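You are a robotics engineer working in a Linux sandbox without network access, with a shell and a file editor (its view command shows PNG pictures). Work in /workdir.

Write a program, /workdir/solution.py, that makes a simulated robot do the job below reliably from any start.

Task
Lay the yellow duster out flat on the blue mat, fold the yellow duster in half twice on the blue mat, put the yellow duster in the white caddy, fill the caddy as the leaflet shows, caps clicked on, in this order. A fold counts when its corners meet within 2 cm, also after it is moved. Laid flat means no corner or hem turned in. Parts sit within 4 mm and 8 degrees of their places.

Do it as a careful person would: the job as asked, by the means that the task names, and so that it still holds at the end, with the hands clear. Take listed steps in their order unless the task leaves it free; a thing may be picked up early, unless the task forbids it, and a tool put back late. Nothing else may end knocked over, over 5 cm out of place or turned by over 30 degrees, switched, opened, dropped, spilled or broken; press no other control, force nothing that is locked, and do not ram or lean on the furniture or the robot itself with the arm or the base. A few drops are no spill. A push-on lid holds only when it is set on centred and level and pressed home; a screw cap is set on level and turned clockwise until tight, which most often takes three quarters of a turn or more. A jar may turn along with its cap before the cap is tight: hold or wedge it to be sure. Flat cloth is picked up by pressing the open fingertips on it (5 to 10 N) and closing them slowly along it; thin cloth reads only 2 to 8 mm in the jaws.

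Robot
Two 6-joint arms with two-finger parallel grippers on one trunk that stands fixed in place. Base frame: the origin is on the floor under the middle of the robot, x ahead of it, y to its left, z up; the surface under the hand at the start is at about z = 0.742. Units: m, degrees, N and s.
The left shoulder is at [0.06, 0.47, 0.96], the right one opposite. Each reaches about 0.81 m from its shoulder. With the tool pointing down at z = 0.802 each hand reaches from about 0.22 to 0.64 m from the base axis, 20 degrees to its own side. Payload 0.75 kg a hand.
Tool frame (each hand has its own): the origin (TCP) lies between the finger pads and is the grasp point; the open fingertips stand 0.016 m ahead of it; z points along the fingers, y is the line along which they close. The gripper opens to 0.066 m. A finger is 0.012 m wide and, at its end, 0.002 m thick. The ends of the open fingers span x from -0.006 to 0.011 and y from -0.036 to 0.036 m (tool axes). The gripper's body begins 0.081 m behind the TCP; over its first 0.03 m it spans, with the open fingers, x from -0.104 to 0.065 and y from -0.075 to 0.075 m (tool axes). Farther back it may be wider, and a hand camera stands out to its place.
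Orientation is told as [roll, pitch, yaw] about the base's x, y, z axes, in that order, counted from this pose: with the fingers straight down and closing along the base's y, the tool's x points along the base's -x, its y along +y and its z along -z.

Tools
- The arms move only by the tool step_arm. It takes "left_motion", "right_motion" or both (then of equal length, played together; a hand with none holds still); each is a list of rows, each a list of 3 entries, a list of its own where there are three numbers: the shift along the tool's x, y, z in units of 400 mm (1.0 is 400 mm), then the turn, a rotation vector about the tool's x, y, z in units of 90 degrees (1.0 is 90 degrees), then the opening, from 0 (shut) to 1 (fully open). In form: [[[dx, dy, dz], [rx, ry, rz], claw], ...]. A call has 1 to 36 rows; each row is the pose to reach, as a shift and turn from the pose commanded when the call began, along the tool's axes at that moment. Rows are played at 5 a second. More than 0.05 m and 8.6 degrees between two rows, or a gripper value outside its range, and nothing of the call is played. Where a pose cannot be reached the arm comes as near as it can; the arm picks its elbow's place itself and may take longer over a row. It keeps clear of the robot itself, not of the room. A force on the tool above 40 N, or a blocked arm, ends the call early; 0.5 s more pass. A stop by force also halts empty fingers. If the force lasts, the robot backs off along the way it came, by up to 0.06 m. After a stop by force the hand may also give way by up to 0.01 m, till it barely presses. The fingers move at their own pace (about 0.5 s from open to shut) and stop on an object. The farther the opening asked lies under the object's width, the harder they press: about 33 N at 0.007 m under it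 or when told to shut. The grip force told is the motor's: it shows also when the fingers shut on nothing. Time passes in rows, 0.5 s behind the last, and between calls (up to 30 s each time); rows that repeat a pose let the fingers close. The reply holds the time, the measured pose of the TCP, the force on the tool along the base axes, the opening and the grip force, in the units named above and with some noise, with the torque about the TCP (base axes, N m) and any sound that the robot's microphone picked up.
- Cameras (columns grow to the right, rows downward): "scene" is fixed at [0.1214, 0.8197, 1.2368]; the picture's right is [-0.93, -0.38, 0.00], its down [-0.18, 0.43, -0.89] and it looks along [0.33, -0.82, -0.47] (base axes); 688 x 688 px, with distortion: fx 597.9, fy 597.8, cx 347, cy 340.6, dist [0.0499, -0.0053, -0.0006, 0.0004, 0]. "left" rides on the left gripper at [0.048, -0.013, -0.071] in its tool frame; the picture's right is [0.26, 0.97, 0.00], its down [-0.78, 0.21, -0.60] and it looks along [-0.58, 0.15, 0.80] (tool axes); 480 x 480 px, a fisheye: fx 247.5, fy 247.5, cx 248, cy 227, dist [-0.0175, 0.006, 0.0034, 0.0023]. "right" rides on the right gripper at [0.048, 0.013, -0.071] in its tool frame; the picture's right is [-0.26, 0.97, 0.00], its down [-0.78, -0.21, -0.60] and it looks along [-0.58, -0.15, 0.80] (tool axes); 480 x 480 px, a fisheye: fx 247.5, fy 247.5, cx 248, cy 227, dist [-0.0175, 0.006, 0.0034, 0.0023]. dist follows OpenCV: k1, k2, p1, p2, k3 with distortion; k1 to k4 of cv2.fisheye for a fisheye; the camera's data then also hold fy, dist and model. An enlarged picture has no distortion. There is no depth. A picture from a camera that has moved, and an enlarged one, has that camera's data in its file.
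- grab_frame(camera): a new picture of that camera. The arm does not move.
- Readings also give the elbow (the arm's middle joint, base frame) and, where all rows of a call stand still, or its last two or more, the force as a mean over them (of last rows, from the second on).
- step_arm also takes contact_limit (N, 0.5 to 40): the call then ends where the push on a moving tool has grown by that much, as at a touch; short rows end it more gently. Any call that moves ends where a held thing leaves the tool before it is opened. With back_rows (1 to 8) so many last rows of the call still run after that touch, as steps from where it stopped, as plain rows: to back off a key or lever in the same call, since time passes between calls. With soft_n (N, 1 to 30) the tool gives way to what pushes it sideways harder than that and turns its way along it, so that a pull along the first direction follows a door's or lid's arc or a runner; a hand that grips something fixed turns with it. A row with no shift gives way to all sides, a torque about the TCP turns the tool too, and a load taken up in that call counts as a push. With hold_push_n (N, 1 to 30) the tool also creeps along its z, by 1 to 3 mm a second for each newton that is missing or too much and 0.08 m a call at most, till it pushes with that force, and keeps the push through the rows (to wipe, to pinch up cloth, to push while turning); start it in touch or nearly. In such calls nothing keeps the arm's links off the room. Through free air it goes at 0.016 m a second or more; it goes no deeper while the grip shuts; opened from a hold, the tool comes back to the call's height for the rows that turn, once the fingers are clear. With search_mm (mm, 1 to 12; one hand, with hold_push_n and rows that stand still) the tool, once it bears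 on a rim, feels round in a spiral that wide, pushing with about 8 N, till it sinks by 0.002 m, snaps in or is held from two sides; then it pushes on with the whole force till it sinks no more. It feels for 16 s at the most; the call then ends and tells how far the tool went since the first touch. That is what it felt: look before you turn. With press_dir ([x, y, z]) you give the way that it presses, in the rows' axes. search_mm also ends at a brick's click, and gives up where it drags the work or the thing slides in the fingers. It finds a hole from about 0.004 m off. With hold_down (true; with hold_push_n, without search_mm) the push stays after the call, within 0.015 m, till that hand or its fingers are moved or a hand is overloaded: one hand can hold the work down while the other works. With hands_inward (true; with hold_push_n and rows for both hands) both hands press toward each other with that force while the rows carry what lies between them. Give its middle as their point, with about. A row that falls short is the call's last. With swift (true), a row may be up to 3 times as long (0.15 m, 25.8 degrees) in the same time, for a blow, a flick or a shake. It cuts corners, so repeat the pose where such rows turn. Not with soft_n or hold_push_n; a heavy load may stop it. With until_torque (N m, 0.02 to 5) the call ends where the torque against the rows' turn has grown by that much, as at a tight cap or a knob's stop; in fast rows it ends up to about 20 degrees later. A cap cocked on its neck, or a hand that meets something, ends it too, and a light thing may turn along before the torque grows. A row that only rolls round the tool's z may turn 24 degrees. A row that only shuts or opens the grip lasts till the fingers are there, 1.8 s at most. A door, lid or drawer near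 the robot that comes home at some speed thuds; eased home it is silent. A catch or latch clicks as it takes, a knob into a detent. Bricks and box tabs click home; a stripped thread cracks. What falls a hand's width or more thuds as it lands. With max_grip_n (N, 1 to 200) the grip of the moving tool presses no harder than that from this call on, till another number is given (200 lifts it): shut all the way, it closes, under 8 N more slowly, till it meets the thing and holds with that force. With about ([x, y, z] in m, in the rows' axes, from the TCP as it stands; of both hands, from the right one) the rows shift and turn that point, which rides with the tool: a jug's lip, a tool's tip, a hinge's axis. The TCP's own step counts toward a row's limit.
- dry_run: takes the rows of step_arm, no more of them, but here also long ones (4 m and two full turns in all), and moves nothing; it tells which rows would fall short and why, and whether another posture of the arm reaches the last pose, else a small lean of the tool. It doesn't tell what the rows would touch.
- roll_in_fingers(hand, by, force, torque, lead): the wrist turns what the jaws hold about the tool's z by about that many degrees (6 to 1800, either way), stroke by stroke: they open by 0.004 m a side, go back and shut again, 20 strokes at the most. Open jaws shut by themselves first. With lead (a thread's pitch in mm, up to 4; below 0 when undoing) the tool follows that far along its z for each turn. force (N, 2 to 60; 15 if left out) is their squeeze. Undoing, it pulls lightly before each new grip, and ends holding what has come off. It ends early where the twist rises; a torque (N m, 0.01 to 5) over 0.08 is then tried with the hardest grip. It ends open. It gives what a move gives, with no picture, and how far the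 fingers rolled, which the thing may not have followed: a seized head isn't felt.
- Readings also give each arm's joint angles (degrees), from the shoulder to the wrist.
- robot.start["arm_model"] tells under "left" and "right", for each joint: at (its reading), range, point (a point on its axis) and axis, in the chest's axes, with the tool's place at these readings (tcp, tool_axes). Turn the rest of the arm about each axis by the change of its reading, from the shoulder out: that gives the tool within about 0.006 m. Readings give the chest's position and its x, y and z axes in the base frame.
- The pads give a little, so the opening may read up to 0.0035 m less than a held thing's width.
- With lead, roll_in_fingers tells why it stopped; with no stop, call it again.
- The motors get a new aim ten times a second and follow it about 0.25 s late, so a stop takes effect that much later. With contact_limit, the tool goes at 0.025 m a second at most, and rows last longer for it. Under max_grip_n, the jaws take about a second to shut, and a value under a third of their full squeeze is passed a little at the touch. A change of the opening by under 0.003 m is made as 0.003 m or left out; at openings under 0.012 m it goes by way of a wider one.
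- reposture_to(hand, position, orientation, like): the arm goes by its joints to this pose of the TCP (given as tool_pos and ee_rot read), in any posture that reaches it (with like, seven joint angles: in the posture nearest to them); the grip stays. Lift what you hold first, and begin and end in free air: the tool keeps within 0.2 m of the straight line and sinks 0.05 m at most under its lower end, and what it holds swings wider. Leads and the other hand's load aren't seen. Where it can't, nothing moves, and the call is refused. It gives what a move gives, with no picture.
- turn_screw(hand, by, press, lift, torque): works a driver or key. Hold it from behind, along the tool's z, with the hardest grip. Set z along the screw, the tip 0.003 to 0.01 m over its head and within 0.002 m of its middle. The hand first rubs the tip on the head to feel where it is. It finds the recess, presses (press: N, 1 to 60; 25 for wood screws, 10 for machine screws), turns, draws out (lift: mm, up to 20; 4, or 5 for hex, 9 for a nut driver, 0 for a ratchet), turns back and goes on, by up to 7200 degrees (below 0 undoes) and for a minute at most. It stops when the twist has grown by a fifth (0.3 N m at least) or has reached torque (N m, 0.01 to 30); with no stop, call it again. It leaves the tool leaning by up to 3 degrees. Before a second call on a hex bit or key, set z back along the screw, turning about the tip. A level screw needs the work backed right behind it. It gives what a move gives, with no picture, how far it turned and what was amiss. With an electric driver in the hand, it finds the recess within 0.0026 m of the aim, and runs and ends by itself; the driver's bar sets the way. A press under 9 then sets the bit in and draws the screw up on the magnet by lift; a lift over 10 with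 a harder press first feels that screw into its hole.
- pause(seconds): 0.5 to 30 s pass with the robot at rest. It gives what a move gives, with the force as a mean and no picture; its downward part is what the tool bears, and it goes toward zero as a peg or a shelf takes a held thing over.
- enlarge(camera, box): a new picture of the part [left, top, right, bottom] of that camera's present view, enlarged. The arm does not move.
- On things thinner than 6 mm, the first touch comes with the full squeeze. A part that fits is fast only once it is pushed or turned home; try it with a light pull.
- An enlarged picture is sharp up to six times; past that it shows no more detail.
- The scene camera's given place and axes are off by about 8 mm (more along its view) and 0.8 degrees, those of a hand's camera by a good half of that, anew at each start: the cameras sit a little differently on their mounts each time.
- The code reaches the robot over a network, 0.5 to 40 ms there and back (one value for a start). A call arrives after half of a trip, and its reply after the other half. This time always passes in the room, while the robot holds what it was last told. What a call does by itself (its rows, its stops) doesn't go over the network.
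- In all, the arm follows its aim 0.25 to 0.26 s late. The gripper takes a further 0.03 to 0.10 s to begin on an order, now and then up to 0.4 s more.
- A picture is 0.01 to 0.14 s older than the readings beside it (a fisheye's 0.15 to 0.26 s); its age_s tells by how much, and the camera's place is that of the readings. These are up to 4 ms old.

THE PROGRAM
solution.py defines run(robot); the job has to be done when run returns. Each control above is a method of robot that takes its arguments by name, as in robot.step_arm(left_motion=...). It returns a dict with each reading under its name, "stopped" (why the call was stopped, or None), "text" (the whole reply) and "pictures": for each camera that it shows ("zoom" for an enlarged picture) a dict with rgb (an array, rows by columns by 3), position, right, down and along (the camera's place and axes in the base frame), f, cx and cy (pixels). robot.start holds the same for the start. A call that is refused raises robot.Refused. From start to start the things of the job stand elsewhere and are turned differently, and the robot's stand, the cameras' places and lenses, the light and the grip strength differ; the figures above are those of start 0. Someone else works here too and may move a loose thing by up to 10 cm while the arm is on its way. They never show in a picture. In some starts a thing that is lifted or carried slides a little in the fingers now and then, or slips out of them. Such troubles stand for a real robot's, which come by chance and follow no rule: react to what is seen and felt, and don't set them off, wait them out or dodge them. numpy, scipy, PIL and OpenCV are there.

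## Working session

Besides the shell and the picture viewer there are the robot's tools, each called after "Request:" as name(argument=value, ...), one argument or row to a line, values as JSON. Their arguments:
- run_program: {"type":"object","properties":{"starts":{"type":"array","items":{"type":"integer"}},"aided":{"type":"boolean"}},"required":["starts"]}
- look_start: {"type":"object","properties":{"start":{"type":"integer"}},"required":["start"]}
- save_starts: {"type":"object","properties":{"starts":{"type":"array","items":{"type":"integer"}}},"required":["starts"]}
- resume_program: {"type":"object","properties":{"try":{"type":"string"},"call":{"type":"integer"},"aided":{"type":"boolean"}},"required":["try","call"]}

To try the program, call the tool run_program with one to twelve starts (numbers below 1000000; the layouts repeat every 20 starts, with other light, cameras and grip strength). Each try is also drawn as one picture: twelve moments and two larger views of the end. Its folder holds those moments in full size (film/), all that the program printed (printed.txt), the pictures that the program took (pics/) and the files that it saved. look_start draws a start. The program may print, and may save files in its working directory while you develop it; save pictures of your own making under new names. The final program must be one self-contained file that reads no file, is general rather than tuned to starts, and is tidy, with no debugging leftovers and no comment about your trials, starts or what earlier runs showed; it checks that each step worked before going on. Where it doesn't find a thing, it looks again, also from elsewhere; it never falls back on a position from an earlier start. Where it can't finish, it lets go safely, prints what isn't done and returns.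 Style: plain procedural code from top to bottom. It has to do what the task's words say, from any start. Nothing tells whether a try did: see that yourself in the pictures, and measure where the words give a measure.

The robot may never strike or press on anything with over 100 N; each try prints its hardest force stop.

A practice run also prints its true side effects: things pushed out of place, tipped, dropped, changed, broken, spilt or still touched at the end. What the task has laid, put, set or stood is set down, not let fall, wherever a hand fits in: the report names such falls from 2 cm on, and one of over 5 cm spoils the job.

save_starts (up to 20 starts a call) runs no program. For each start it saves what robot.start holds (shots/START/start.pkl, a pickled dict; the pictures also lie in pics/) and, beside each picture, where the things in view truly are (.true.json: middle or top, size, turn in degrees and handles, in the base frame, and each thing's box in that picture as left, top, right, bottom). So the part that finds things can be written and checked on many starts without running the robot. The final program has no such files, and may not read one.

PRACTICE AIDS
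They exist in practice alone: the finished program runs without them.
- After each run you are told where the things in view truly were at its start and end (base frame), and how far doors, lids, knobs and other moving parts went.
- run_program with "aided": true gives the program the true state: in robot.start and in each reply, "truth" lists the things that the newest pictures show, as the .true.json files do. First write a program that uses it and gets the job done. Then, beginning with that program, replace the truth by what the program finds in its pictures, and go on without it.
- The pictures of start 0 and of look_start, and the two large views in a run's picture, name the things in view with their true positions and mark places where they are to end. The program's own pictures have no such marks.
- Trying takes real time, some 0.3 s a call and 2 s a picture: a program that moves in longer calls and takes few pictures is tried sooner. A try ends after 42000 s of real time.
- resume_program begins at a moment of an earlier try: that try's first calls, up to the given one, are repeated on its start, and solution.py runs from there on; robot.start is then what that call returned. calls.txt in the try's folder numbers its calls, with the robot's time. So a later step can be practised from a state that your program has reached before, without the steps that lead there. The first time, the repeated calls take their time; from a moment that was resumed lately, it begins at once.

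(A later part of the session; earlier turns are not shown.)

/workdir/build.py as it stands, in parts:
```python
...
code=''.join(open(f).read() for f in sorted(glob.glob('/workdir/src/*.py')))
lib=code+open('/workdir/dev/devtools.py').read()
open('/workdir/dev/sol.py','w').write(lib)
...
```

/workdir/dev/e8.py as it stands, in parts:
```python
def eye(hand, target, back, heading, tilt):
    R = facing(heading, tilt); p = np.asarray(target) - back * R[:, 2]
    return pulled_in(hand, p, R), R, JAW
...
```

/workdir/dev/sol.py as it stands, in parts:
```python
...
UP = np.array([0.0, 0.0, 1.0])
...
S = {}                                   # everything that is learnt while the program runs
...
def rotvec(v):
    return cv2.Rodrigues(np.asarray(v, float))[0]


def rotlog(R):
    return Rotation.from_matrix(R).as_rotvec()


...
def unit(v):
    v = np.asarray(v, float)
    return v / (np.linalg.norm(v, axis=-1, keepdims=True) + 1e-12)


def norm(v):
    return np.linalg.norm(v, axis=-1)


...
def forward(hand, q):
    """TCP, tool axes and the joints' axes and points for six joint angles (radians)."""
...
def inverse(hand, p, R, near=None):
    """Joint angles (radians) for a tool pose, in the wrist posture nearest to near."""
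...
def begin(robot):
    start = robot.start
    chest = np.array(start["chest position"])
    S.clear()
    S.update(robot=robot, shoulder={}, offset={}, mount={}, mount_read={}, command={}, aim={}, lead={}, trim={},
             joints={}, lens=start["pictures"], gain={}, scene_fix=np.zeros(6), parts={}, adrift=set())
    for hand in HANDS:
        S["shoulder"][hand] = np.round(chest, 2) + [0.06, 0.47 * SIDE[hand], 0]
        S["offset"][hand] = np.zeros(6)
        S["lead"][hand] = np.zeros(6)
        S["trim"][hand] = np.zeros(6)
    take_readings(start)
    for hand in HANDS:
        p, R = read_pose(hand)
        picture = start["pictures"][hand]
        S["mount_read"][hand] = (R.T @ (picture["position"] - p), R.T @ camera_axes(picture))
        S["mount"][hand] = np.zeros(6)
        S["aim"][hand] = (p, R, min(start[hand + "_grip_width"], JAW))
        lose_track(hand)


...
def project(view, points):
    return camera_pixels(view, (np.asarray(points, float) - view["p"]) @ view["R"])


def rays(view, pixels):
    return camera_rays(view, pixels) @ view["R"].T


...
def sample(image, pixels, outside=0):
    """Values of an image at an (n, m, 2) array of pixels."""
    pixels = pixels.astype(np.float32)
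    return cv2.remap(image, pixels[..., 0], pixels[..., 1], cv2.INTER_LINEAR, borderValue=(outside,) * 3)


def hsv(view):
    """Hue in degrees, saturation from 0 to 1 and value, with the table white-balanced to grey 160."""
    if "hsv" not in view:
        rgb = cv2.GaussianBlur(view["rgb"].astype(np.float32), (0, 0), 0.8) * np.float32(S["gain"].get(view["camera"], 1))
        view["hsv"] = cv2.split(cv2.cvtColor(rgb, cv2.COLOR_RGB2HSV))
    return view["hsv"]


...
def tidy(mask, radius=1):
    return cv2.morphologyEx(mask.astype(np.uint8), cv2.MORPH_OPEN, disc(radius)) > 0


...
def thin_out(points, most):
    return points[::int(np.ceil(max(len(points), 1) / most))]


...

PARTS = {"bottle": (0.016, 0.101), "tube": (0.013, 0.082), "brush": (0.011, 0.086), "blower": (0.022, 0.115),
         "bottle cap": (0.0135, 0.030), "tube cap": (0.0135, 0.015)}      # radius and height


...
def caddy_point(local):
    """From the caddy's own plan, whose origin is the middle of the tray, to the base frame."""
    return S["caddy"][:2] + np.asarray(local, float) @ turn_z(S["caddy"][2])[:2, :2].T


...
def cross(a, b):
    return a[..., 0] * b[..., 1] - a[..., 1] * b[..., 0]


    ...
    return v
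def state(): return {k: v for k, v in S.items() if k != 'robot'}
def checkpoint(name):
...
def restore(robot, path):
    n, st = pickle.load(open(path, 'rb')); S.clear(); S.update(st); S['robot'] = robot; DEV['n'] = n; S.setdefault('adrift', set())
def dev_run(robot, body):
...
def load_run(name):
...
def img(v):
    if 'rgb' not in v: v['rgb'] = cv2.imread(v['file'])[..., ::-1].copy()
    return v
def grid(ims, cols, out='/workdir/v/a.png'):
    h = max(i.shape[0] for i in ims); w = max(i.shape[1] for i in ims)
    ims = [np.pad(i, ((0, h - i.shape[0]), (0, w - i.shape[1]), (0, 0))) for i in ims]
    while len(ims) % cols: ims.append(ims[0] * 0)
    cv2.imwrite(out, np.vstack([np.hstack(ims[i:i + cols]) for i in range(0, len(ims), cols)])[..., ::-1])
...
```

View /workdir/v/a.png

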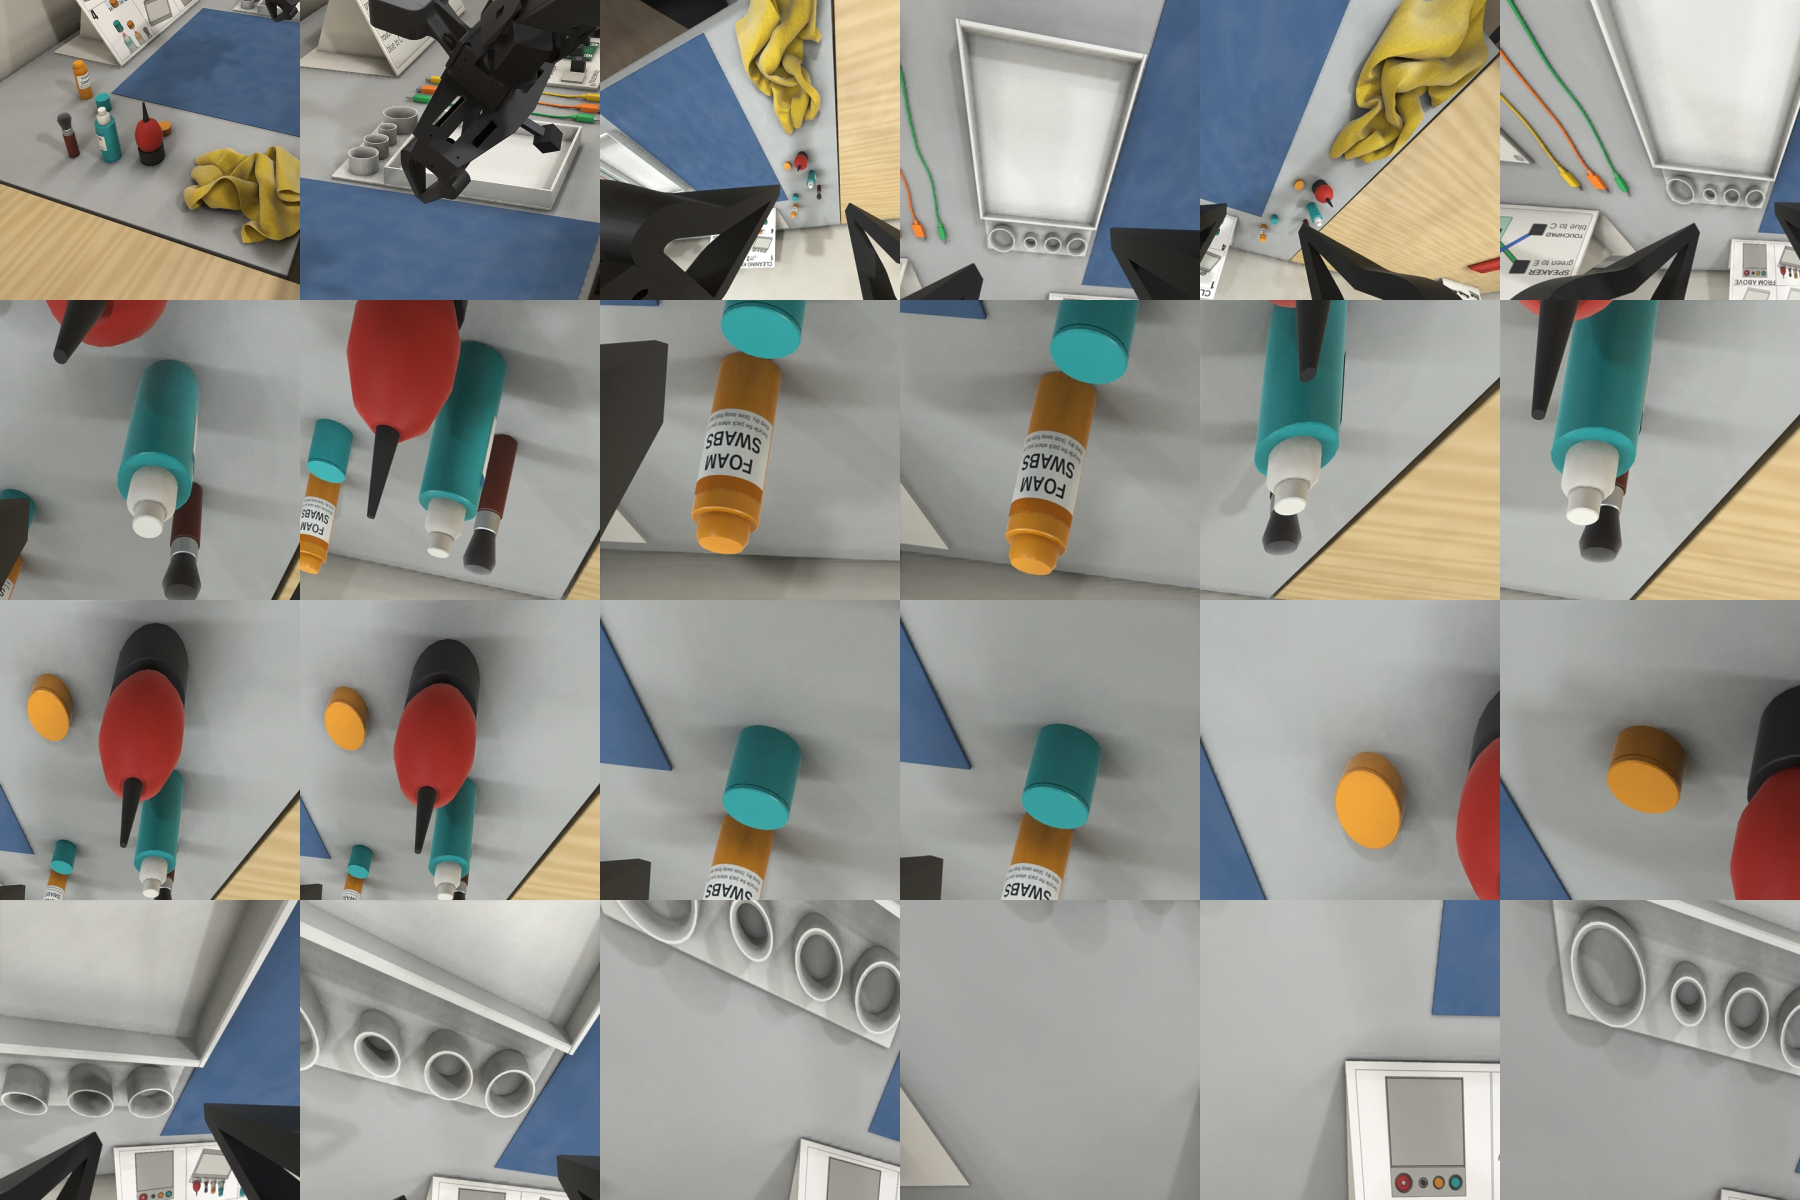

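```bash
cd /workdir; cat > dev/p3.py <<'E'
import sys; sys.path.insert(0,'/workdir/dev')
from sol import *
log,vs=load_run('027_start1200')
for e in log:
    if e['call'] in('step_arm','reposture_to') and e['n']>28:
        q=np.radians(np.delete(e['right_joint angles'],2)); p,R=forward('right',q+S['offset']['right'])[:2]; a=e['aim']['right']
        print(e['n'],e['call'],np.degrees(q).round(),'miss',((a[0]-p)*1000).round(),np.degrees(norm(rotlog(a[1].T@R))).round(1),'aimq',np.degrees(inverse('right',*a[:2])-S['offset']['right']).round(),[l for l in e['text'].split('\n') if 'reach' in l or 'short' in l][:1])
E
python3 dev/p3.py
```

```text
30 step_arm [21. 22. 86. -1. 63.  0.] miss [-0.  2.  1.] 0.4 aimq [21. 21. 86. -1. 63.  1.] []
33 step_arm [ 24.  28. 108.  -2.  10.   1.] miss [ 0. -1.  2.] 0.4 aimq [ 24.  27. 108.  -1.  10.   1.] []
36 step_arm [ 24.  28. 108.  -0.  10.  -0.] miss [ 0. -2.  1.] 0.3 aimq [ 24.  27. 108.  -1.  10.   1.] []
39 step_arm [ 16.  19. 103.  18.  29. -32.] miss [  1. -16. -67.] 5.1 aimq [ 13.  27. 105.  32.  24. -53.] ['left hand out of reach, approached as far as the arm can: row 8 (row 8: joint 4 at its end (1 is at the shoulder); short by 0.028 m and 3.0 degrees)']
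42 step_arm [ 16.  19. 103.  18.  29. -32.] miss [  2. -16. -67.] 5.1 aimq [ 13.  27. 105.  32.  24. -53.] []
43 reposture_to [ 16.  19. 103.  18.  29. -32.] miss [  2. -16. -67.] 5.1 aimq [ 13.  27. 105.  32.  24. -53.] []
44 step_arm [ 16.  14.  97.  13.  40. -27.] miss [  -3.  -16. -140.] 5.1 aimq [ 13.  27. 105.  32.  24. -53.] ['left hand out of reach, approached as far as the arm can: row 5 (row 5: joint 4 at its end (1 is at the shoulder); short by 0.007 m and 3.0 degrees)']
47 step_arm [ 16.  14.  97.  13.  40. -27.] miss [  -3.  -16. -140.] 5.1 aimq [ 13.  27. 105.  32.  24. -53.] []
48 reposture_to [ 16.  14.  97.  13.  40. -27.] miss [  -3.  -16. -140.] 5.1 aimq [ 13.  27. 105.  32.  24. -53.] []
49 step_arm [ 15.   9.  88.  12.  51. -25.] miss [  -5.  -64. -224.] 14.5 aimq [  3.  28. 107.  53.  31. -90.] ['left hand out of reach, approached as far as the arm can: row 3 (row 3: joint 4 at its end (1 is at the shoulder); short by 0.01 m and 3.0 degrees)']
52 step_arm [ 15.   9.  88.  12.  51. -25.] miss [  -5.  -63. -225.] 14.5 aimq [  3.  28. 107.  53.  31. -90.] []
53 reposture_to [ 15.   9.  88.  12.  51. -25.] miss [  -5.  -63. -225.] 14.5 aimq [  3.  28. 107.  53.  31. -90.] []
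54 step_arm [ 15.   9.  72.   9.  65. -21.] miss [  -7.  -61. -312.] 14.8 aimq [  3.  28. 107.  53.  31. -90.] ["left hand out of reach, approached as far as the arm can: row 4 (row 4: the arm can't take that pose from this posture; short by 0.042 m and 3.0 degrees)"]
57 step_arm [ 15.   9.  72.   9.  65. -21.] miss [  -7.  -61. -313.] 14.8 aimq [  3.  28. 107.  53.  31. -90.] []
58 reposture_to [ 15.   9.  72.   9.  65. -21.] miss [  -7.  -61. -313.] 14.8 aimq [  3.  28. 107.  53.  31. -90.] []
59 step_arm [21. 14. 48. -7. 82.  5.] miss [ -11.  -86. -392.] 27.2 aimq [ 15.  24. 111. -39.  22.  59.] ['left hand out of reach, approached as far as the arm can: row 5 (row 5: joint 4 at its end (1 is at the shoulder); short by 0.003 m and 2.0 degrees)']
62 step_arm [21. 14. 48. -7. 82.  6.] miss [ -11.  -86. -392.] 27.0 aimq [ 15.  24. 111. -39.  22.  59.] []
63 reposture_to [21. 14. 48. -7. 82.  6.] miss [ -11.  -86. -392.] 27.0 aimq [ 15.  24. 111. -39.  22.  59.] []
64 step_arm [ 22.  27.  14.  -7. 101.   4.] miss [  -7.  -89. -446.] 27.8 aimq [ 15.  24. 111. -39.  22.  59.] ['right hand out of reach, approached as far as the arm can: row 2 (row 2: the arm is stretched; short by 0.037 m and 0.0 degrees)']
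67 step_arm [22. 14. 37. -7. 92.  5.] miss [-2. -2.  2.] 0.4 aimq [22. 13. 38. -7. 91.  5.] []
68 reposture_to [22. 14. 37. -7. 91.  5.] miss [-3. -3.  3.] 0.5 aimq [22. 13. 38. -7. 91.  5.] []
69 step_arm [22. 11. 47. -6. 86.  4.] miss [  33.   27. -411.] 30.2 aimq [ 21.  37.  80.   1.  53. -11.] ['left hand out of reach, approached as far as the arm can: row 1 (row 1: joint 4 at its end (1 is at the shoulder); short by 0.023 m and 2.0 degrees)']
72 step_arm [22. 11. 47. -6. 86.  4.] miss [  33.   27. -410.] 30.2 aimq [ 21.  37.  80.   1.  53. -11.] []
73 reposture_to [22. 11. 47. -6. 86.  4.] miss [  33.   27. -410.] 30.2 aimq [ 21.  37.  80.   1.  53. -11.] []
74 step_arm [ 22.  19.  17.  -8. 105.   3.] miss [  63.   39. -480.] 32.7 aimq [ 21.  37.  80.   1.  53. -11.] ['right hand out of reach, approached as far as the arm can: row 2 (row 2: the arm is stretched; short by 0.008 m and 0.0 degrees)']
77 step_arm [23.  9. 35. -8. 98.  4.] miss [-2. -3.  1.] 0.4 aimq [22.  7. 37. -8. 98.  4.] []
78 reposture_to [23.  8. 35. -8. 98.  4.] miss [-1. -5.  1.] 0.5 aimq [22.  7. 37. -8. 98.  4.] []
79 step_arm [ 13.   0.  83.   4.  67. -15.] miss [  44.  -27. -294.] 17.8 aimq [  6.  29.  97.  17.  39. -48.] ['left hand out of reach, approached as far as the arm can: row 5 (row 5: joint 4 at its end (1 is at the shoulder); short by 0.003 m and 4.0 degrees)']
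82 step_arm [ 13.   0.  83.   4.  67. -15.] miss [  43.  -28. -292.] 17.8 aimq [  6.  29.  97.  17.  39. -48.] []
83 reposture_to [ 13.   0.  83.   4.  67. -15.] miss [  43.  -28. -292.] 17.8 aimq [  6.  29.  97.  17.  39. -48.] []
84 step_arm [ 13.   2.  67.   4.  80. -14.] miss [  53.  -24. -367.] 18.1 aimq [  6.  29.  97.  17.  39. -48.] ["left hand out of reach, approached as far as the arm can: row 6 (row 6: the arm can't take that pose from this posture; short by 0.013 m and 1.0 degrees)"]
87 step_arm [ 13.   2.  67.   4.  80. -14.] miss [  53.  -24. -367.] 18.1 aimq [  6.  29.  97.  17.  39. -48.] []
88 reposture_to [ 13.   2.  67.   4.  80. -14.] miss [  53.  -24. -368.] 18.1 aimq [  6.  29.  97.  17.  39. -48.] []
89 step_arm [ 17.   6.  42.  -0. 103.  -7.] miss [-127.  -50. -225.] 30.4 aimq [ 15. -16. 108.  -1.  87.   1.] ['left hand out of reach, approached as far as the arm can: row 3 (row 3: joint 4 at its end (1 is at the shoulder); short by 0.019 m and 3.0 degrees)']
```

```bash
cd /workdir; python3 - <<'E'
import pickle
s=pickle.load(open('shots/0/start.pkl','rb'))
am=s['arm_model']['left']
print(am.keys() if isinstance(am,dict) else type(am))
for j in am['joints']: print(j['range'],j['at'])
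E
cat > dev/p3.py <<'E'
import sys; sys.path.insert(0,'/workdir/dev')
from sol import *
log,vs=load_run('027_start1200')
for e in log:
    if e['call'] in('step_arm',) and 28<e['n']<60:
        h='left';q=np.radians(np.delete(e[h+'_joint angles'],2)); a=e['aim'][h]
        print(e['n'],np.degrees(q).round(),'aimq',np.degrees(inverse(h,*a[:2])-S['offset'][h]).round(),a[0])
print(log[38]['text'])
E
python3 dev/p3.py
```

```text
dict_keys(['at', 'range', 'point', 'axis', 'slides', 'tcp', 'tool_axes'])
30 [36. 26. 58. -5. 90. 42.] aimq [36. 26. 58. -5. 89. 42.] [0.4853 0.1791 1.03  ]
33 [10. 18. 99.  2. 45.  0.] aimq [10. 18. 99.  1. 45.  1.] [0.5397 0.3803 0.904 ]
36 [  9. -22. 155.   1.  -8.   1.] aimq [ 10. -21. 155.   1.  -7.   1.] [0.3834 0.4095 0.9383]
39 [  17.   17.  104.  174.  -27. -172.] aimq [18. 54. 46.  1. 62.  1.] [0.6704 0.2665 0.8456]
42 [  17.   17.  104.  175.  -27. -172.] aimq [ 17.  17. 104.  -5.  31.   8.] [0.5452 0.325  0.9021]
44 [  17.   12.  115.  176.   -5. -174.] aimq [ 18.  11. 120.   1.  -5.   1.] [0.5413 0.3095 0.9269]
47 [  17.   12.  115.  176.   -5. -173.] aimq [ 17.  12. 115.  -3.   9.   5.] [0.5397 0.3135 0.9149]
49 [  17.   12.  115.  176.   -6. -174.] aimq [ 7. 31. 82.  1. 49.  1.] [0.6093 0.3961 0.8762]
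52 [  17.   12.  115.  176.   -6. -174.] aimq [ 17.  12. 115.  -5.  10.   8.] [0.5384 0.3144 0.9131]
54 [  15.    6.  125.  171.   -0. -168.] aimq [  7.  -8. 145.   1. -11.   1.] [0.445  0.4182 0.9293]
57 [  15.    6.  125.  172.   -0. -168.] aimq [ 15.   6. 125. -20.   4.  23.] [0.509  0.3437 0.9162]
59 [  15.    7.  122.  175.  -10. -172.] aimq [ 14.  11. 113.   1.  38.   1.] [0.4841 0.3607 0.8842]
t: 34.1
left_tool_pos: [0.5504, 0.3294, 0.9089]
left_ee_rot: [0.2, -32.5, -12.8]
left_force: [-5.6, 0.8, -0.7]
left_ft_torque: [-0.03, -0.1, 0.0]
left_grip_width: 0.0659
left_grip_force: 0.0
left_joint angles: [17.0, 17.0, 0.0, 103.6, 174.5, -27.1, -171.7]
left_elbow: [0.1981, 0.4281, 1.2299]
left hand out of reach, approached as far as the arm can: row 8 (row 8: joint 4 at its end (1 is at the shoulder); short by 0.028 m and 3.0 degrees)
right_tool_pos: [0.5375, -0.2972, 0.8898]
right_ee_rot: [-0.9, -31.1, 35.1]
right_force: [-5.5, -1.6, -0.4]
right_ft_torque: [0.0, -0.01, -0.05]
right_grip_width: 0.0659
right_grip_force: 0.1
right_joint angles: [16.5, 19.4, 0.0, 103.3, 18.3, 28.5, -32.3]
right_elbow: [0.2089, -0.4258, 1.223]
left joints allow a turn about the tool's z of: [0.0, -340.0]
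right joints allow a turn about the tool's z of: [210.0, -140.0]
chest position: [0.0001, -0.0002, 0.96]
chest axes: [[1.0, -0.0001, 0.0], [0.0001, 1.0, 0.0], [0.0, 0.0, 1.0]]Traceback (most recent call last):
  File "<stdin>", line 5, in <module>
KeyError: 'joints'
```

```bash
cd /workdir; cat > src/k_partsee.py <<'E'


# ---------------------------------------------------------------- seeing the parts

GRAIN = 0.00025


def part_table(name):
    """Signed distance to a part's surface, by height along its axis (from -0.04) and distance from the axis."""
    if name not in S["tables"]:
        heights, radii = np.array(SHAPES[name]).T / 1000
        z, r = np.meshgrid(np.arange(-0.04, 0.16, GRAIN), np.arange(0, 0.06, GRAIN), indexing="ij")
        inside = r < np.interp(z, heights, radii, left=-1, right=-1)
        S["tables"][name] = GRAIN * np.where(inside, 0.5 - ndimage.distance_transform_edt(inside), ndimage.distance_transform_edt(~inside) - 0.5)
    return S["tables"][name]


def off_part(name, place, points):
    """Signed distance from points to a part whose place is its foot and its axis."""
    along = (points - place[0]) @ place[1]
    across = norm(points - place[0] - along[..., None] * place[1])
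    return ndimage.map_coordinates(part_table(name), [(along + 0.04) / GRAIN, across / GRAIN], order=1, mode="nearest")


def middle_of(name, place):
    return place[0] + place[1] * PARTS[name][1] / 2


def off_outline(name, place, eye, directions):
    """By how much rays pass a part; below zero where they go through it."""
    depth, reach = directions @ (middle_of(name, place) - eye), PARTS[name][1] / 2 + 0.01
    for count in (25, 9):
        depths = depth[:, None] + np.linspace(-reach, reach, count)
        offs = off_part(name, place, eye + directions[:, None] * depths[..., None])
        depth, reach = depths[np.arange(len(depth)), offs.argmin(1)], 2 * reach / (count - 1)
    return offs.min(1)


def colour_mask(view, colour):
    if colour not in view:
        h, s, v = hsv(view)
        view[colour] = {"teal": (h > 162) & (h < 194) & (s > 0.38) & (v > 22), "orange": (h > 20) & (h < 39.5) & (s > 0.62) & (v > 35),
                        "red": ((h < 17) | (h > 340)) & (s > 0.36) & (v > 18), "dark": (v < 62) & (s < 0.36),
                        "plain": ((s < 0.3) & (v > 66)) | ((h > 200) & (h < 245) & (s > 0.25) & (v > 40))}[colour]
    return view[colour]


def outline_rays(view, mask):
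    """Rays to the points where a mask borders on the table, the mat or the caddy."""
    contours = [c[:, 0] for c in cv2.findContours(tidy(mask).astype(np.uint8), cv2.RETR_LIST, cv2.CHAIN_APPROX_NONE)[0] if len(c) > 12]
    if not contours:
        return np.zeros((0, 3))
    points = np.vstack(contours)
    gy, gx = np.gradient(cv2.GaussianBlur(mask.astype(np.float32), (0, 0), 2))
    outward = -unit(np.c_[gx[points[:, 1], points[:, 0]], gy[points[:, 1], points[:, 0]]])
    steps = np.arange(-3, 4.1, 0.5)
    lines = points[:, None] + outward[:, None] * steps[:, None]
    profile = sample(view["rgb"].astype(np.float32), lines)
    change = profile[:, -2:].mean(1) - profile[:, :2].mean(1)
    share = np.clip(((profile - profile[:, :2].mean(1, keepdims=True)) * change[:, None]).sum(2) / (norm(change)[:, None] ** 2 + 1e-6), 0, 1)
    keep = sample(colour_mask(view, "plain").astype(np.float32), lines[:, -2:]).min(1) > 0.6
    return rays(view, (points + outward * (steps[-1] + 0.25 - share.sum(1) * 0.5)[:, None])[keep])


def rings_of(name, place, count=24):
    """Points round a part at each step of its shape."""
    a = unit(np.cross(place[1], [0.3, 0.9, 0.1] if abs(place[1][2]) > 0.5 else UP))
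    around = np.outer(np.cos(np.arange(count) * 2 * np.pi / count), a) + np.outer(np.sin(np.arange(count) * 2 * np.pi / count), np.cross(place[1], a))
    return np.array([place[0] + z / 1000 * place[1] + r / 1000 * around for z, r in SHAPES[name]])


def drawn(view, name, place, band=(0, 200)):
    """The pixels that a part covers, or the stretch of it between two heights (mm)."""
    mask = np.zeros(view["rgb"].shape[:2], np.uint8)
    rings = np.clip(project(view, rings_of(name, place)), -2000, 2000)
    for i in range(len(rings) - 1):
        if band[0] <= SHAPES[name][i][0] and SHAPES[name][i + 1][0] <= band[1]:
            cv2.fillConvexPoly(mask, cv2.convexHull(np.round(rings[i:i + 2].reshape(-1, 2)).astype(np.int32)), 1)
    return mask > 0


def fit_part(name, views, place, spread, gate=0.008, axes=np.eye(3)):
    """Fit a part's place to its outline. Its middle shifts along and turns about the axes, within about so much each.

    Returns the place, and the share of its coloured skin that is seen where it should be."""
    edges = []
    for view in views:
        found = outline_rays(view, colour_mask(view, COLOURS[name][0]) | (colour_mask(view, "dark") & (name == "blower")))
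        found = thin_out(found, 1500)
        if len(found):
            edges.append((view["p"], thin_out(found[np.abs(off_outline(name, place, view["p"], found)) < gate], 160)))
    edges = [(eye, found) for eye, found in edges if len(found) > 5]
    spread = np.array(spread, float)

    def placed(x):
        axis = rotvec(axes @ np.radians(x[3:] * spread[3:])) @ place[1]
        return middle_of(name, place) + axes @ (x[:3] * spread[:3]) - axis * PARTS[name][1] / 2, axis

    def errors(x, scale):
        e = np.concatenate([off_outline(name, placed(x), eye, found) for eye, found in edges])
        return np.r_[np.sign(e) * np.sqrt(np.log1p((e / scale) ** 2)), 2 * x]

    x = np.zeros(6)
    for scale in (gate / 2, 0.0012, 0.0005) if edges else ():
        x = least_squares(errors, x, args=(scale,), max_nfev=8, ftol=1e-3, diff_step=None, x_scale=1.0).x
    return placed(x), skin_share(name, views, placed(x))


def skin_share(name, views, place):
    """Of the part's coloured skin that is not hidden, the share that shows its colour."""
    colour, *bands = COLOURS[name]
    right = wrong = 0.0
    for view in views:
        skin = np.any([drawn(view, name, place, band) for band in bands], axis=0)
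        right += (skin & colour_mask(view, colour)).sum() / (skin.sum() + 20)
        wrong += (skin & colour_mask(view, "plain")).sum() / (skin.sum() + 20)
    return right / (right + wrong + 0.05)
E
python3 - <<'E'
import re
s=open('/workdir/src/f_clear.py').read()
s=s.replace('''PARTS = {"bottle": (0.016, 0.101), "tube": (0.013, 0.082), "brush": (0.011, 0.086), "blower": (0.022, 0.115),
         "bottle cap": (0.0135, 0.030), "tube cap": (0.0135, 0.015)}      # radius and height
''','''# The parts are round. Their shapes as (height, radius), and their colours with the heights between which these show (mm).
SHAPES = {"bottle": [(0, 16), (20, 16), (60, 16), (75, 16), (75, 10.5), (92, 10.5), (92, 6), (101, 6)],
          "tube": [(0, 13), (22, 13), (55, 13), (72, 13), (72, 9.5), (82, 9)],
          "brush": [(0, 8), (45, 8), (55, 8), (75, 11), (86, 8)],
          "blower": [(0, 20), (22, 20), (22, 14), (35, 20), (52, 22), (70, 19), (84, 6), (84, 4.5), (115, 2)],
          "bottle cap": [(0, 13.5), (30, 13.5)],
          "tube cap": [(0, 13.5), (15, 13.5)]}
COLOURS = {"bottle": ("teal", (0, 20), (60, 75)), "tube": ("orange", (0, 22), (55, 82)), "brush": ("red", (0, 45)),
           "blower": ("red", (22, 84)), "bottle cap": ("teal", (0, 30)), "tube cap": ("orange", (0, 15))}
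PARTS = {name: (max(r for _, r in shape) / 1000, shape[-1][0] / 1000) for name, shape in SHAPES.items()}      # radius and height
''')
open('/workdir/src/f_clear.py','w').write(s)
s=open('/workdir/src/c_motion.py').read()
s=s.replace("parts={}, adrift=set())","parts={}, tables={}, adrift=set())")
open('/workdir/src/c_motion.py','w').write(s)
s=open('/workdir/dev/devtools.py').read()
s=s.replace("S.setdefault('adrift', set())","S.setdefault('adrift', set()); S['tables'] = {}")
s=s.replace("if k != 'robot'}","if k not in ('robot', 'tables')}")
open('/workdir/dev/devtools.py','w').write(s)
E
python3 build.py dev/e8.py
cat > dev/p4.py <<'E'
import sys; sys.path.insert(0,'/workdir/dev')
from sol import *
def overlay(v,name,place,n=600):
    k=n/v['rgb'].shape[0]; im=cv2.resize(v['rgb'],(n,n),interpolation=cv2.INTER_CUBIC)
    for ring in rings_of(name,place,48):
        for p in project(v,ring): cv2.circle(im,(int((p[0]+.5)*k),int((p[1]+.5)*k)),1,(255,0,255),-1)
    return im
if __name__=='__main__':
  ims=[]
  for run,idx in [a.split(':') for a in sys.argv[1:]]:
    log,vs=load_run('027_start'+run); L=[v for v in vs if v['camera']=='left' and 'model' not in v][2:]
    names=list(S['parts'])
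    for i in map(int,idx.split(',')):
        v=img(L[i]); name=names[i//2 if run=='1200' else i]; t=time.time()
        place,q=fit_part(name,[v],(S['parts'][name],UP),[.004,.004,.001,0,0,0])
        print(run,name,((place[0]-S['parts'][name])*1000).round(1),round(q,2),round(time.time()-t,2))
        ims.append(overlay(v,name,place))
  grid(ims,3)
E
python3 dev/p4.py 1301:0,1,2,3,4,5
```

```text
1301 bottle [ 1.  -2.  -1.5] 0.82 0.08
1301 tube [-0.9 -2.4 -1.9] 0.78 0.08
1301 brush [-2.8 -3.2  0.7] 0.81 0.08
1301 blower [-1.4 -4.  -1.7] 0.9 0.09
1301 bottle cap [-0.  -2.1 -1.9] 0.9 0.08
1301 tube cap [-2.  -2.4 -0.2] 0.93 0.08
```

View /workdir/v/a.png

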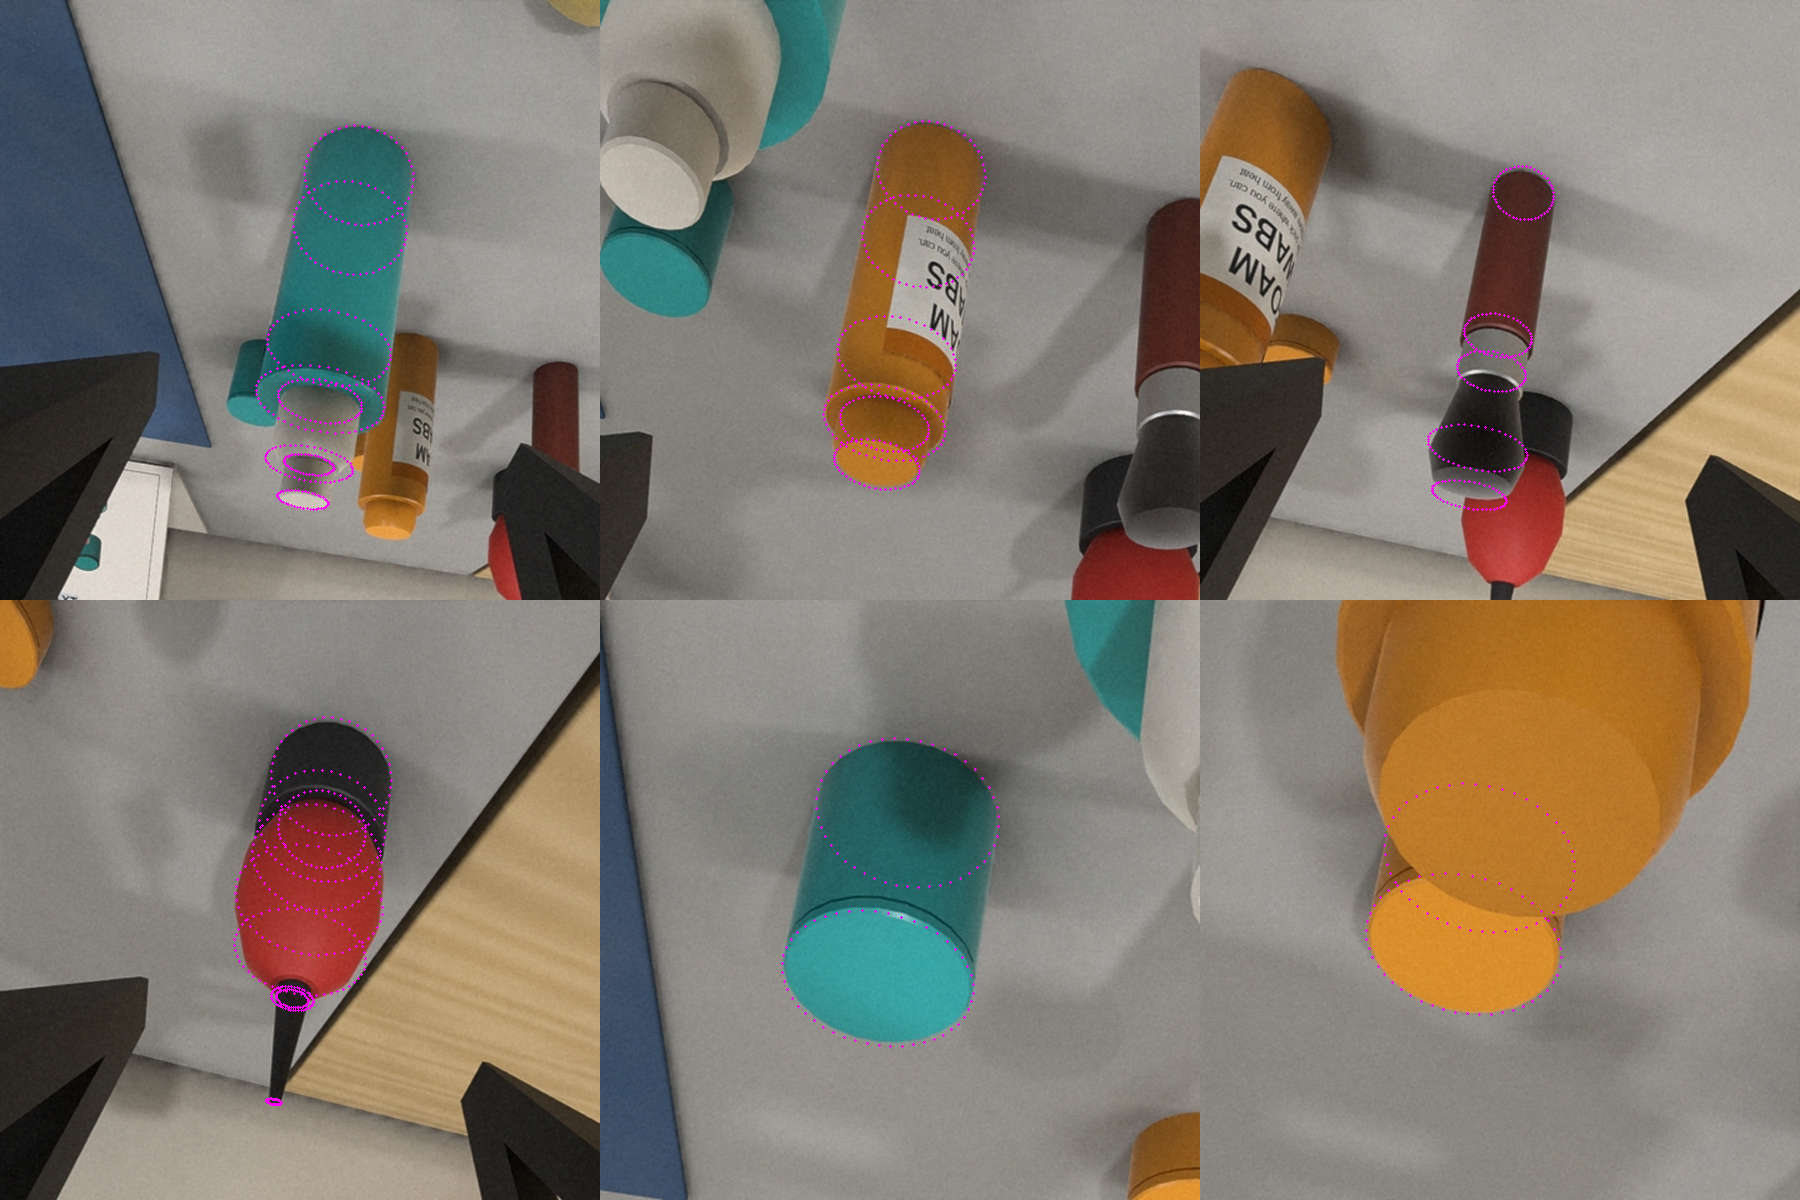

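```bash
cd /workdir; cat > dev/p5.py <<'E'
import sys; sys.path.insert(0,'/workdir/dev')
import sol
from sol import *
from p4 import overlay
data={n:[] for n in SHAPES}
for run in ['1200','1301','1414','1518','1613','1719']:
    log,vs=load_run('027_start'+run); L=[v for v in vs if v['camera']=='left' and 'model' not in v][2:]; names=list(S['parts'])
    for i,v in enumerate(L):
        name=names[i//2 if run=='1200' else i]; v=img(v); hsv(v)
        place,q=fit_part(name,[v],(S['parts'][name],UP),[.004,.004,.001,0,0,0])
        e=outline_rays(v,colour_mask(v,COLOURS[name][0])|(colour_mask(v,'dark')&(name in('blower','brush'))))
        if len(e)==0: continue
        e=thin_out(e[np.abs(off_outline(name,place,v['p'],e))<0.003],140)
        if q>0.6 and len(e)>40: data[name].append((v,place,e,S['parts'][name]))
def poly_off(name,place,P):
    sh=np.array(CUR)/1000; sh=np.vstack([[sh[0,0],-0.001],sh,[sh[-1,0],-0.001]])
    z=(P-place[0])@place[1]; r=norm(P-place[0]-z[...,None]*place[1]); X=np.stack([z,r],-1)[...,None,:]
    a,d=sh[:-1],np.diff(sh,axis=0); t=np.clip(((X-a)*d).sum(-1)/((d*d).sum(-1)+1e-12),0,1)
    D=norm(X-a-t[...,None]*d).min(-1)
    return np.where(r<np.interp(z,np.maximum.accumulate(sh[1:-1,0]),sh[1:-1,1],left=-1,right=-1),-D,D)
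sol.off_part=poly_off
F={'bottle':(lambda p:[(0,p[0]-p[2]),(p[2],p[0]),(p[1]-p[3],p[0]),(p[1],p[0]-p[3]),(p[1],10),(101,6)],[16,75,.7,1]),
 'tube':(lambda p:[(0,p[0]-.7),(.7,p[0]),(p[1]-.8,p[0]),(p[1],p[0]-.8),(p[1],p[2]),(p[3],p[2]),(82,p[4])],[13,72,9.5,79,8]),
 'brush':(lambda p:[(0,p[0]-.7),(.7,p[0]),(p[1],p[0]),(p[1],p[2]),(56,p[2]),(p[3],p[4]),(p[5],p[6]),(86,p[7])],[8,45,7.5,76,11,82,10,7]),
 'blower':(lambda p:[(0,p[0]-.7),(.7,p[0]),(p[1],p[0]),(p[1],15),(38,p[2]),(46,p[3]),(54,p[4]),(62,p[5]),(70,p[6]),(78,p[7]),(p[8],4.5),(115,p[9])],[20,24,20,21.5,22,21,18,13,83,1.7]),
 'bottle cap':(lambda p:[(0,p[0]),(p[1]-.6,p[0]),(p[1],p[0]-.6)],[13.4,29.6]),
 'tube cap':(lambda p:[(0,p[0]),(p[1]-.6,p[0]),(p[1],p[0]-.6)],[13.4,15])}
from scipy.sparse import lil_matrix
for name,(f,p0) in F.items():
    D=data[name]; k=len(p0); p0=np.array(p0,float)
    def res(x):
        global CUR
        CUR=f(p0+x[:k]); out=[]
        for i,(v,pl,e,tr) in enumerate(D):
            foot=pl[0]+x[k+3*i:k+3*i+3]/1000; r=off_outline(name,(foot,UP),v['p'],e)/0.0004
            out.append(np.r_[np.sign(r)*np.sqrt(np.log1p(r*r)),(foot[2]-0.7395)/0.0004])
        return np.r_[np.concatenate(out),x[:k]]
    x=least_squares(res,np.zeros(k+3*len(D)),max_nfev=10,diff_step=None).x; r=res(x)
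    print(name,len(D),(p0+x[:k]).round(1),'med',np.median(np.abs(r)).round(2),[((pl[0]-tr)*1000+x[k+3*i:k+3*i+3]).round(1).tolist() for i,(v,pl,e,tr) in enumerate(D)][-5:])
E
python3 dev/p5.py
```

```text
bottle 6 [15.2 75.1  0.1 -1.1] med 0.39 [[-0.7, -2.9, -0.6], [-1.1, -2.0, -0.5], [-0.8, -3.7, -0.6], [-1.4, -1.3, -0.2], [0.5, -3.4, 0.3]]
tube 4 [12.5 72.4  9.6 78.3  8.3] med 0.23 [[-2.0, -2.5, -1.3], [1.4, -6.0, -1.1], [-1.0, -1.6, 0.5], [0.1, -4.1, 1.2]]
brush 5 [ 8.6 44.7  5.4 75.3  9.4 82.1  8.   6.8] med 0.4 [[-0.5, -2.9, -0.9], [1.8, -2.5, -0.9], [-0.6, -2.9, -0.4], [-0.3, -1.3, -0.8], [2.0, -1.4, 0.3]]
blower 7 [20.7 25.3 21.4 21.8 22.  19.6 17.1 10.8 82.9  1.7] med 0.34 [[0.2, -3.7, -2.2], [3.9, -2.3, 0.3], [0.2, -0.9, 0.7], [0.4, -2.6, -1.1], [2.1, -2.7, 0.4]]
bottle cap 6 [13.2 30.4] med 0.28 [[12.9, -7.7, 0.5], [-0.6, -2.1, -1.7], [3.4, -3.4, -0.5], [-0.4, -2.2, -1.8], [1.8, -2.9, -0.2]]
tube cap 7 [13.3 15.7] med 0.15 [[-1.9, -2.5, -0.7], [5.1, -2.3, -0.3], [-0.7, -3.3, -1.2], [0.9, -1.0, -0.9], [1.9, -2.8, -0.5]]
```

```bash
cd /workdir; cat > dev/p6.py <<'E'
import sys; sys.path.insert(0,'/workdir/dev')
from sol import *
from scipy.optimize import minimize
W0=np.array([[.1475,.078,.0195],[.1475,.0295,.016],[.1475,-.0155,.012],[.1475,-.072,.0245]])
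ims=[]
for run in ['1301','1414','1518','1613','1719']:
    log,vs=load_run('027_start'+run); L=[img(v) for v in vs if v['camera']=='right' and 'model' not in v]
    c=S['caddy']; a=np.linspace(0,2*np.pi,60,endpoint=False); ring=np.c_[np.cos(a),np.sin(a)]
    G=[cv2.GaussianBlur(v['rgb'].astype(np.float32).mean(2),(0,0),1.2) for v in L]
    def sc(w,z,i,d):
        pts=np.array([np.c_[caddy_point(w[:2]+(w[2]+o)*ring),np.full(60,z)] for o in(-d,0,d)]); px=project(L[i],pts)
        I=sample(G[i],px,np.nan); r=I[1]-np.maximum(I[0],I[2]); return np.nansum(np.clip(r,-10,40))/60
    out=[]
    for k in range(4):
        best=[]
        for i in range(1,len(L)):
            g=[(sc(W0[k]+[dx,dy,0],.77,i,.0025),dx,dy) for dx in np.arange(-.008,.0081,.001) for dy in np.arange(-.008,.0081,.001)]
            s,dx,dy=max(g); r=minimize(lambda x:-sc(W0[k]+x/1000,.77,i,.0018),np.array([dx,dy,0])*1000,method='Nelder-Mead',options=dict(initial_simplex=np.array([dx,dy,0])*1000+np.r_[np.zeros((1,3)),np.eye(3)*.5]))
            if -r.fun>12: best.append(W0[k]*1000+r.x)
        out.append(np.round(np.median(best,0),1).tolist()+[len(best),np.std(best,0).round(1).tolist()] if best else None)
    print(run,*out)
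    for i in (2,6):
        n=560; xs=np.linspace(.20,.09,n*110//240); ys=np.linspace(.12,-.12,n); P=caddy_point(np.stack(np.meshgrid(xs,ys,indexing='ij'),-1))
        ims.append(sample(L[i]['rgb'],project(L[i],np.dstack([P,np.full(P.shape[:2],.77)]))))
grid(ims[:9],3)
E
python3 dev/p6.py
```

```text
1301 [149.3, 80.3, 19.1, 4, [1.6, 1.5, 0.2]] [149.4, 31.6, 16.3, 5, [1.4, 1.1, 0.1]] [149.7, -13.4, 12.4, 6, [1.0, 1.0, 0.1]] [149.9, -69.4, 24.4, 4, [0.8, 1.0, 0.1]]
1414 [147.7, 80.3, 19.0, 4, [0.7, 0.4, 0.1]] [147.6, 31.6, 16.2, 5, [1.2, 0.9, 0.1]] [147.9, -13.2, 12.2, 7, [0.9, 0.6, 0.1]] [148.6, -69.3, 24.1, 4, [0.9, 0.6, 0.1]]
1518 [149.1, 79.2, 19.0, 4, [1.3, 1.2, 0.2]] [149.9, 30.2, 16.2, 6, [1.2, 1.0, 0.1]] [150.1, -14.3, 12.3, 7, [1.2, 1.0, 0.1]] [150.0, -70.2, 24.1, 4, [0.2, 1.2, 0.1]]
1613 [150.7, 83.5, 19.5, 4, [0.3, 0.8, 0.1]] [151.3, 33.7, 16.8, 5, [0.3, 1.8, 0.1]] [151.4, -11.5, 12.7, 7, [0.7, 1.7, 0.1]] [151.8, -67.6, 25.1, 4, [0.9, 0.8, 0.3]]
1719 [148.3, 82.1, 19.2, 4, [0.8, 0.7, 0.2]] [148.4, 33.0, 16.4, 5, [0.8, 0.7, 0.1]] [148.3, -12.0, 12.3, 7, [0.8, 0.9, 0.1]] [148.8, -68.7, 24.4, 4, [0.8, 0.9, 0.1]]
```

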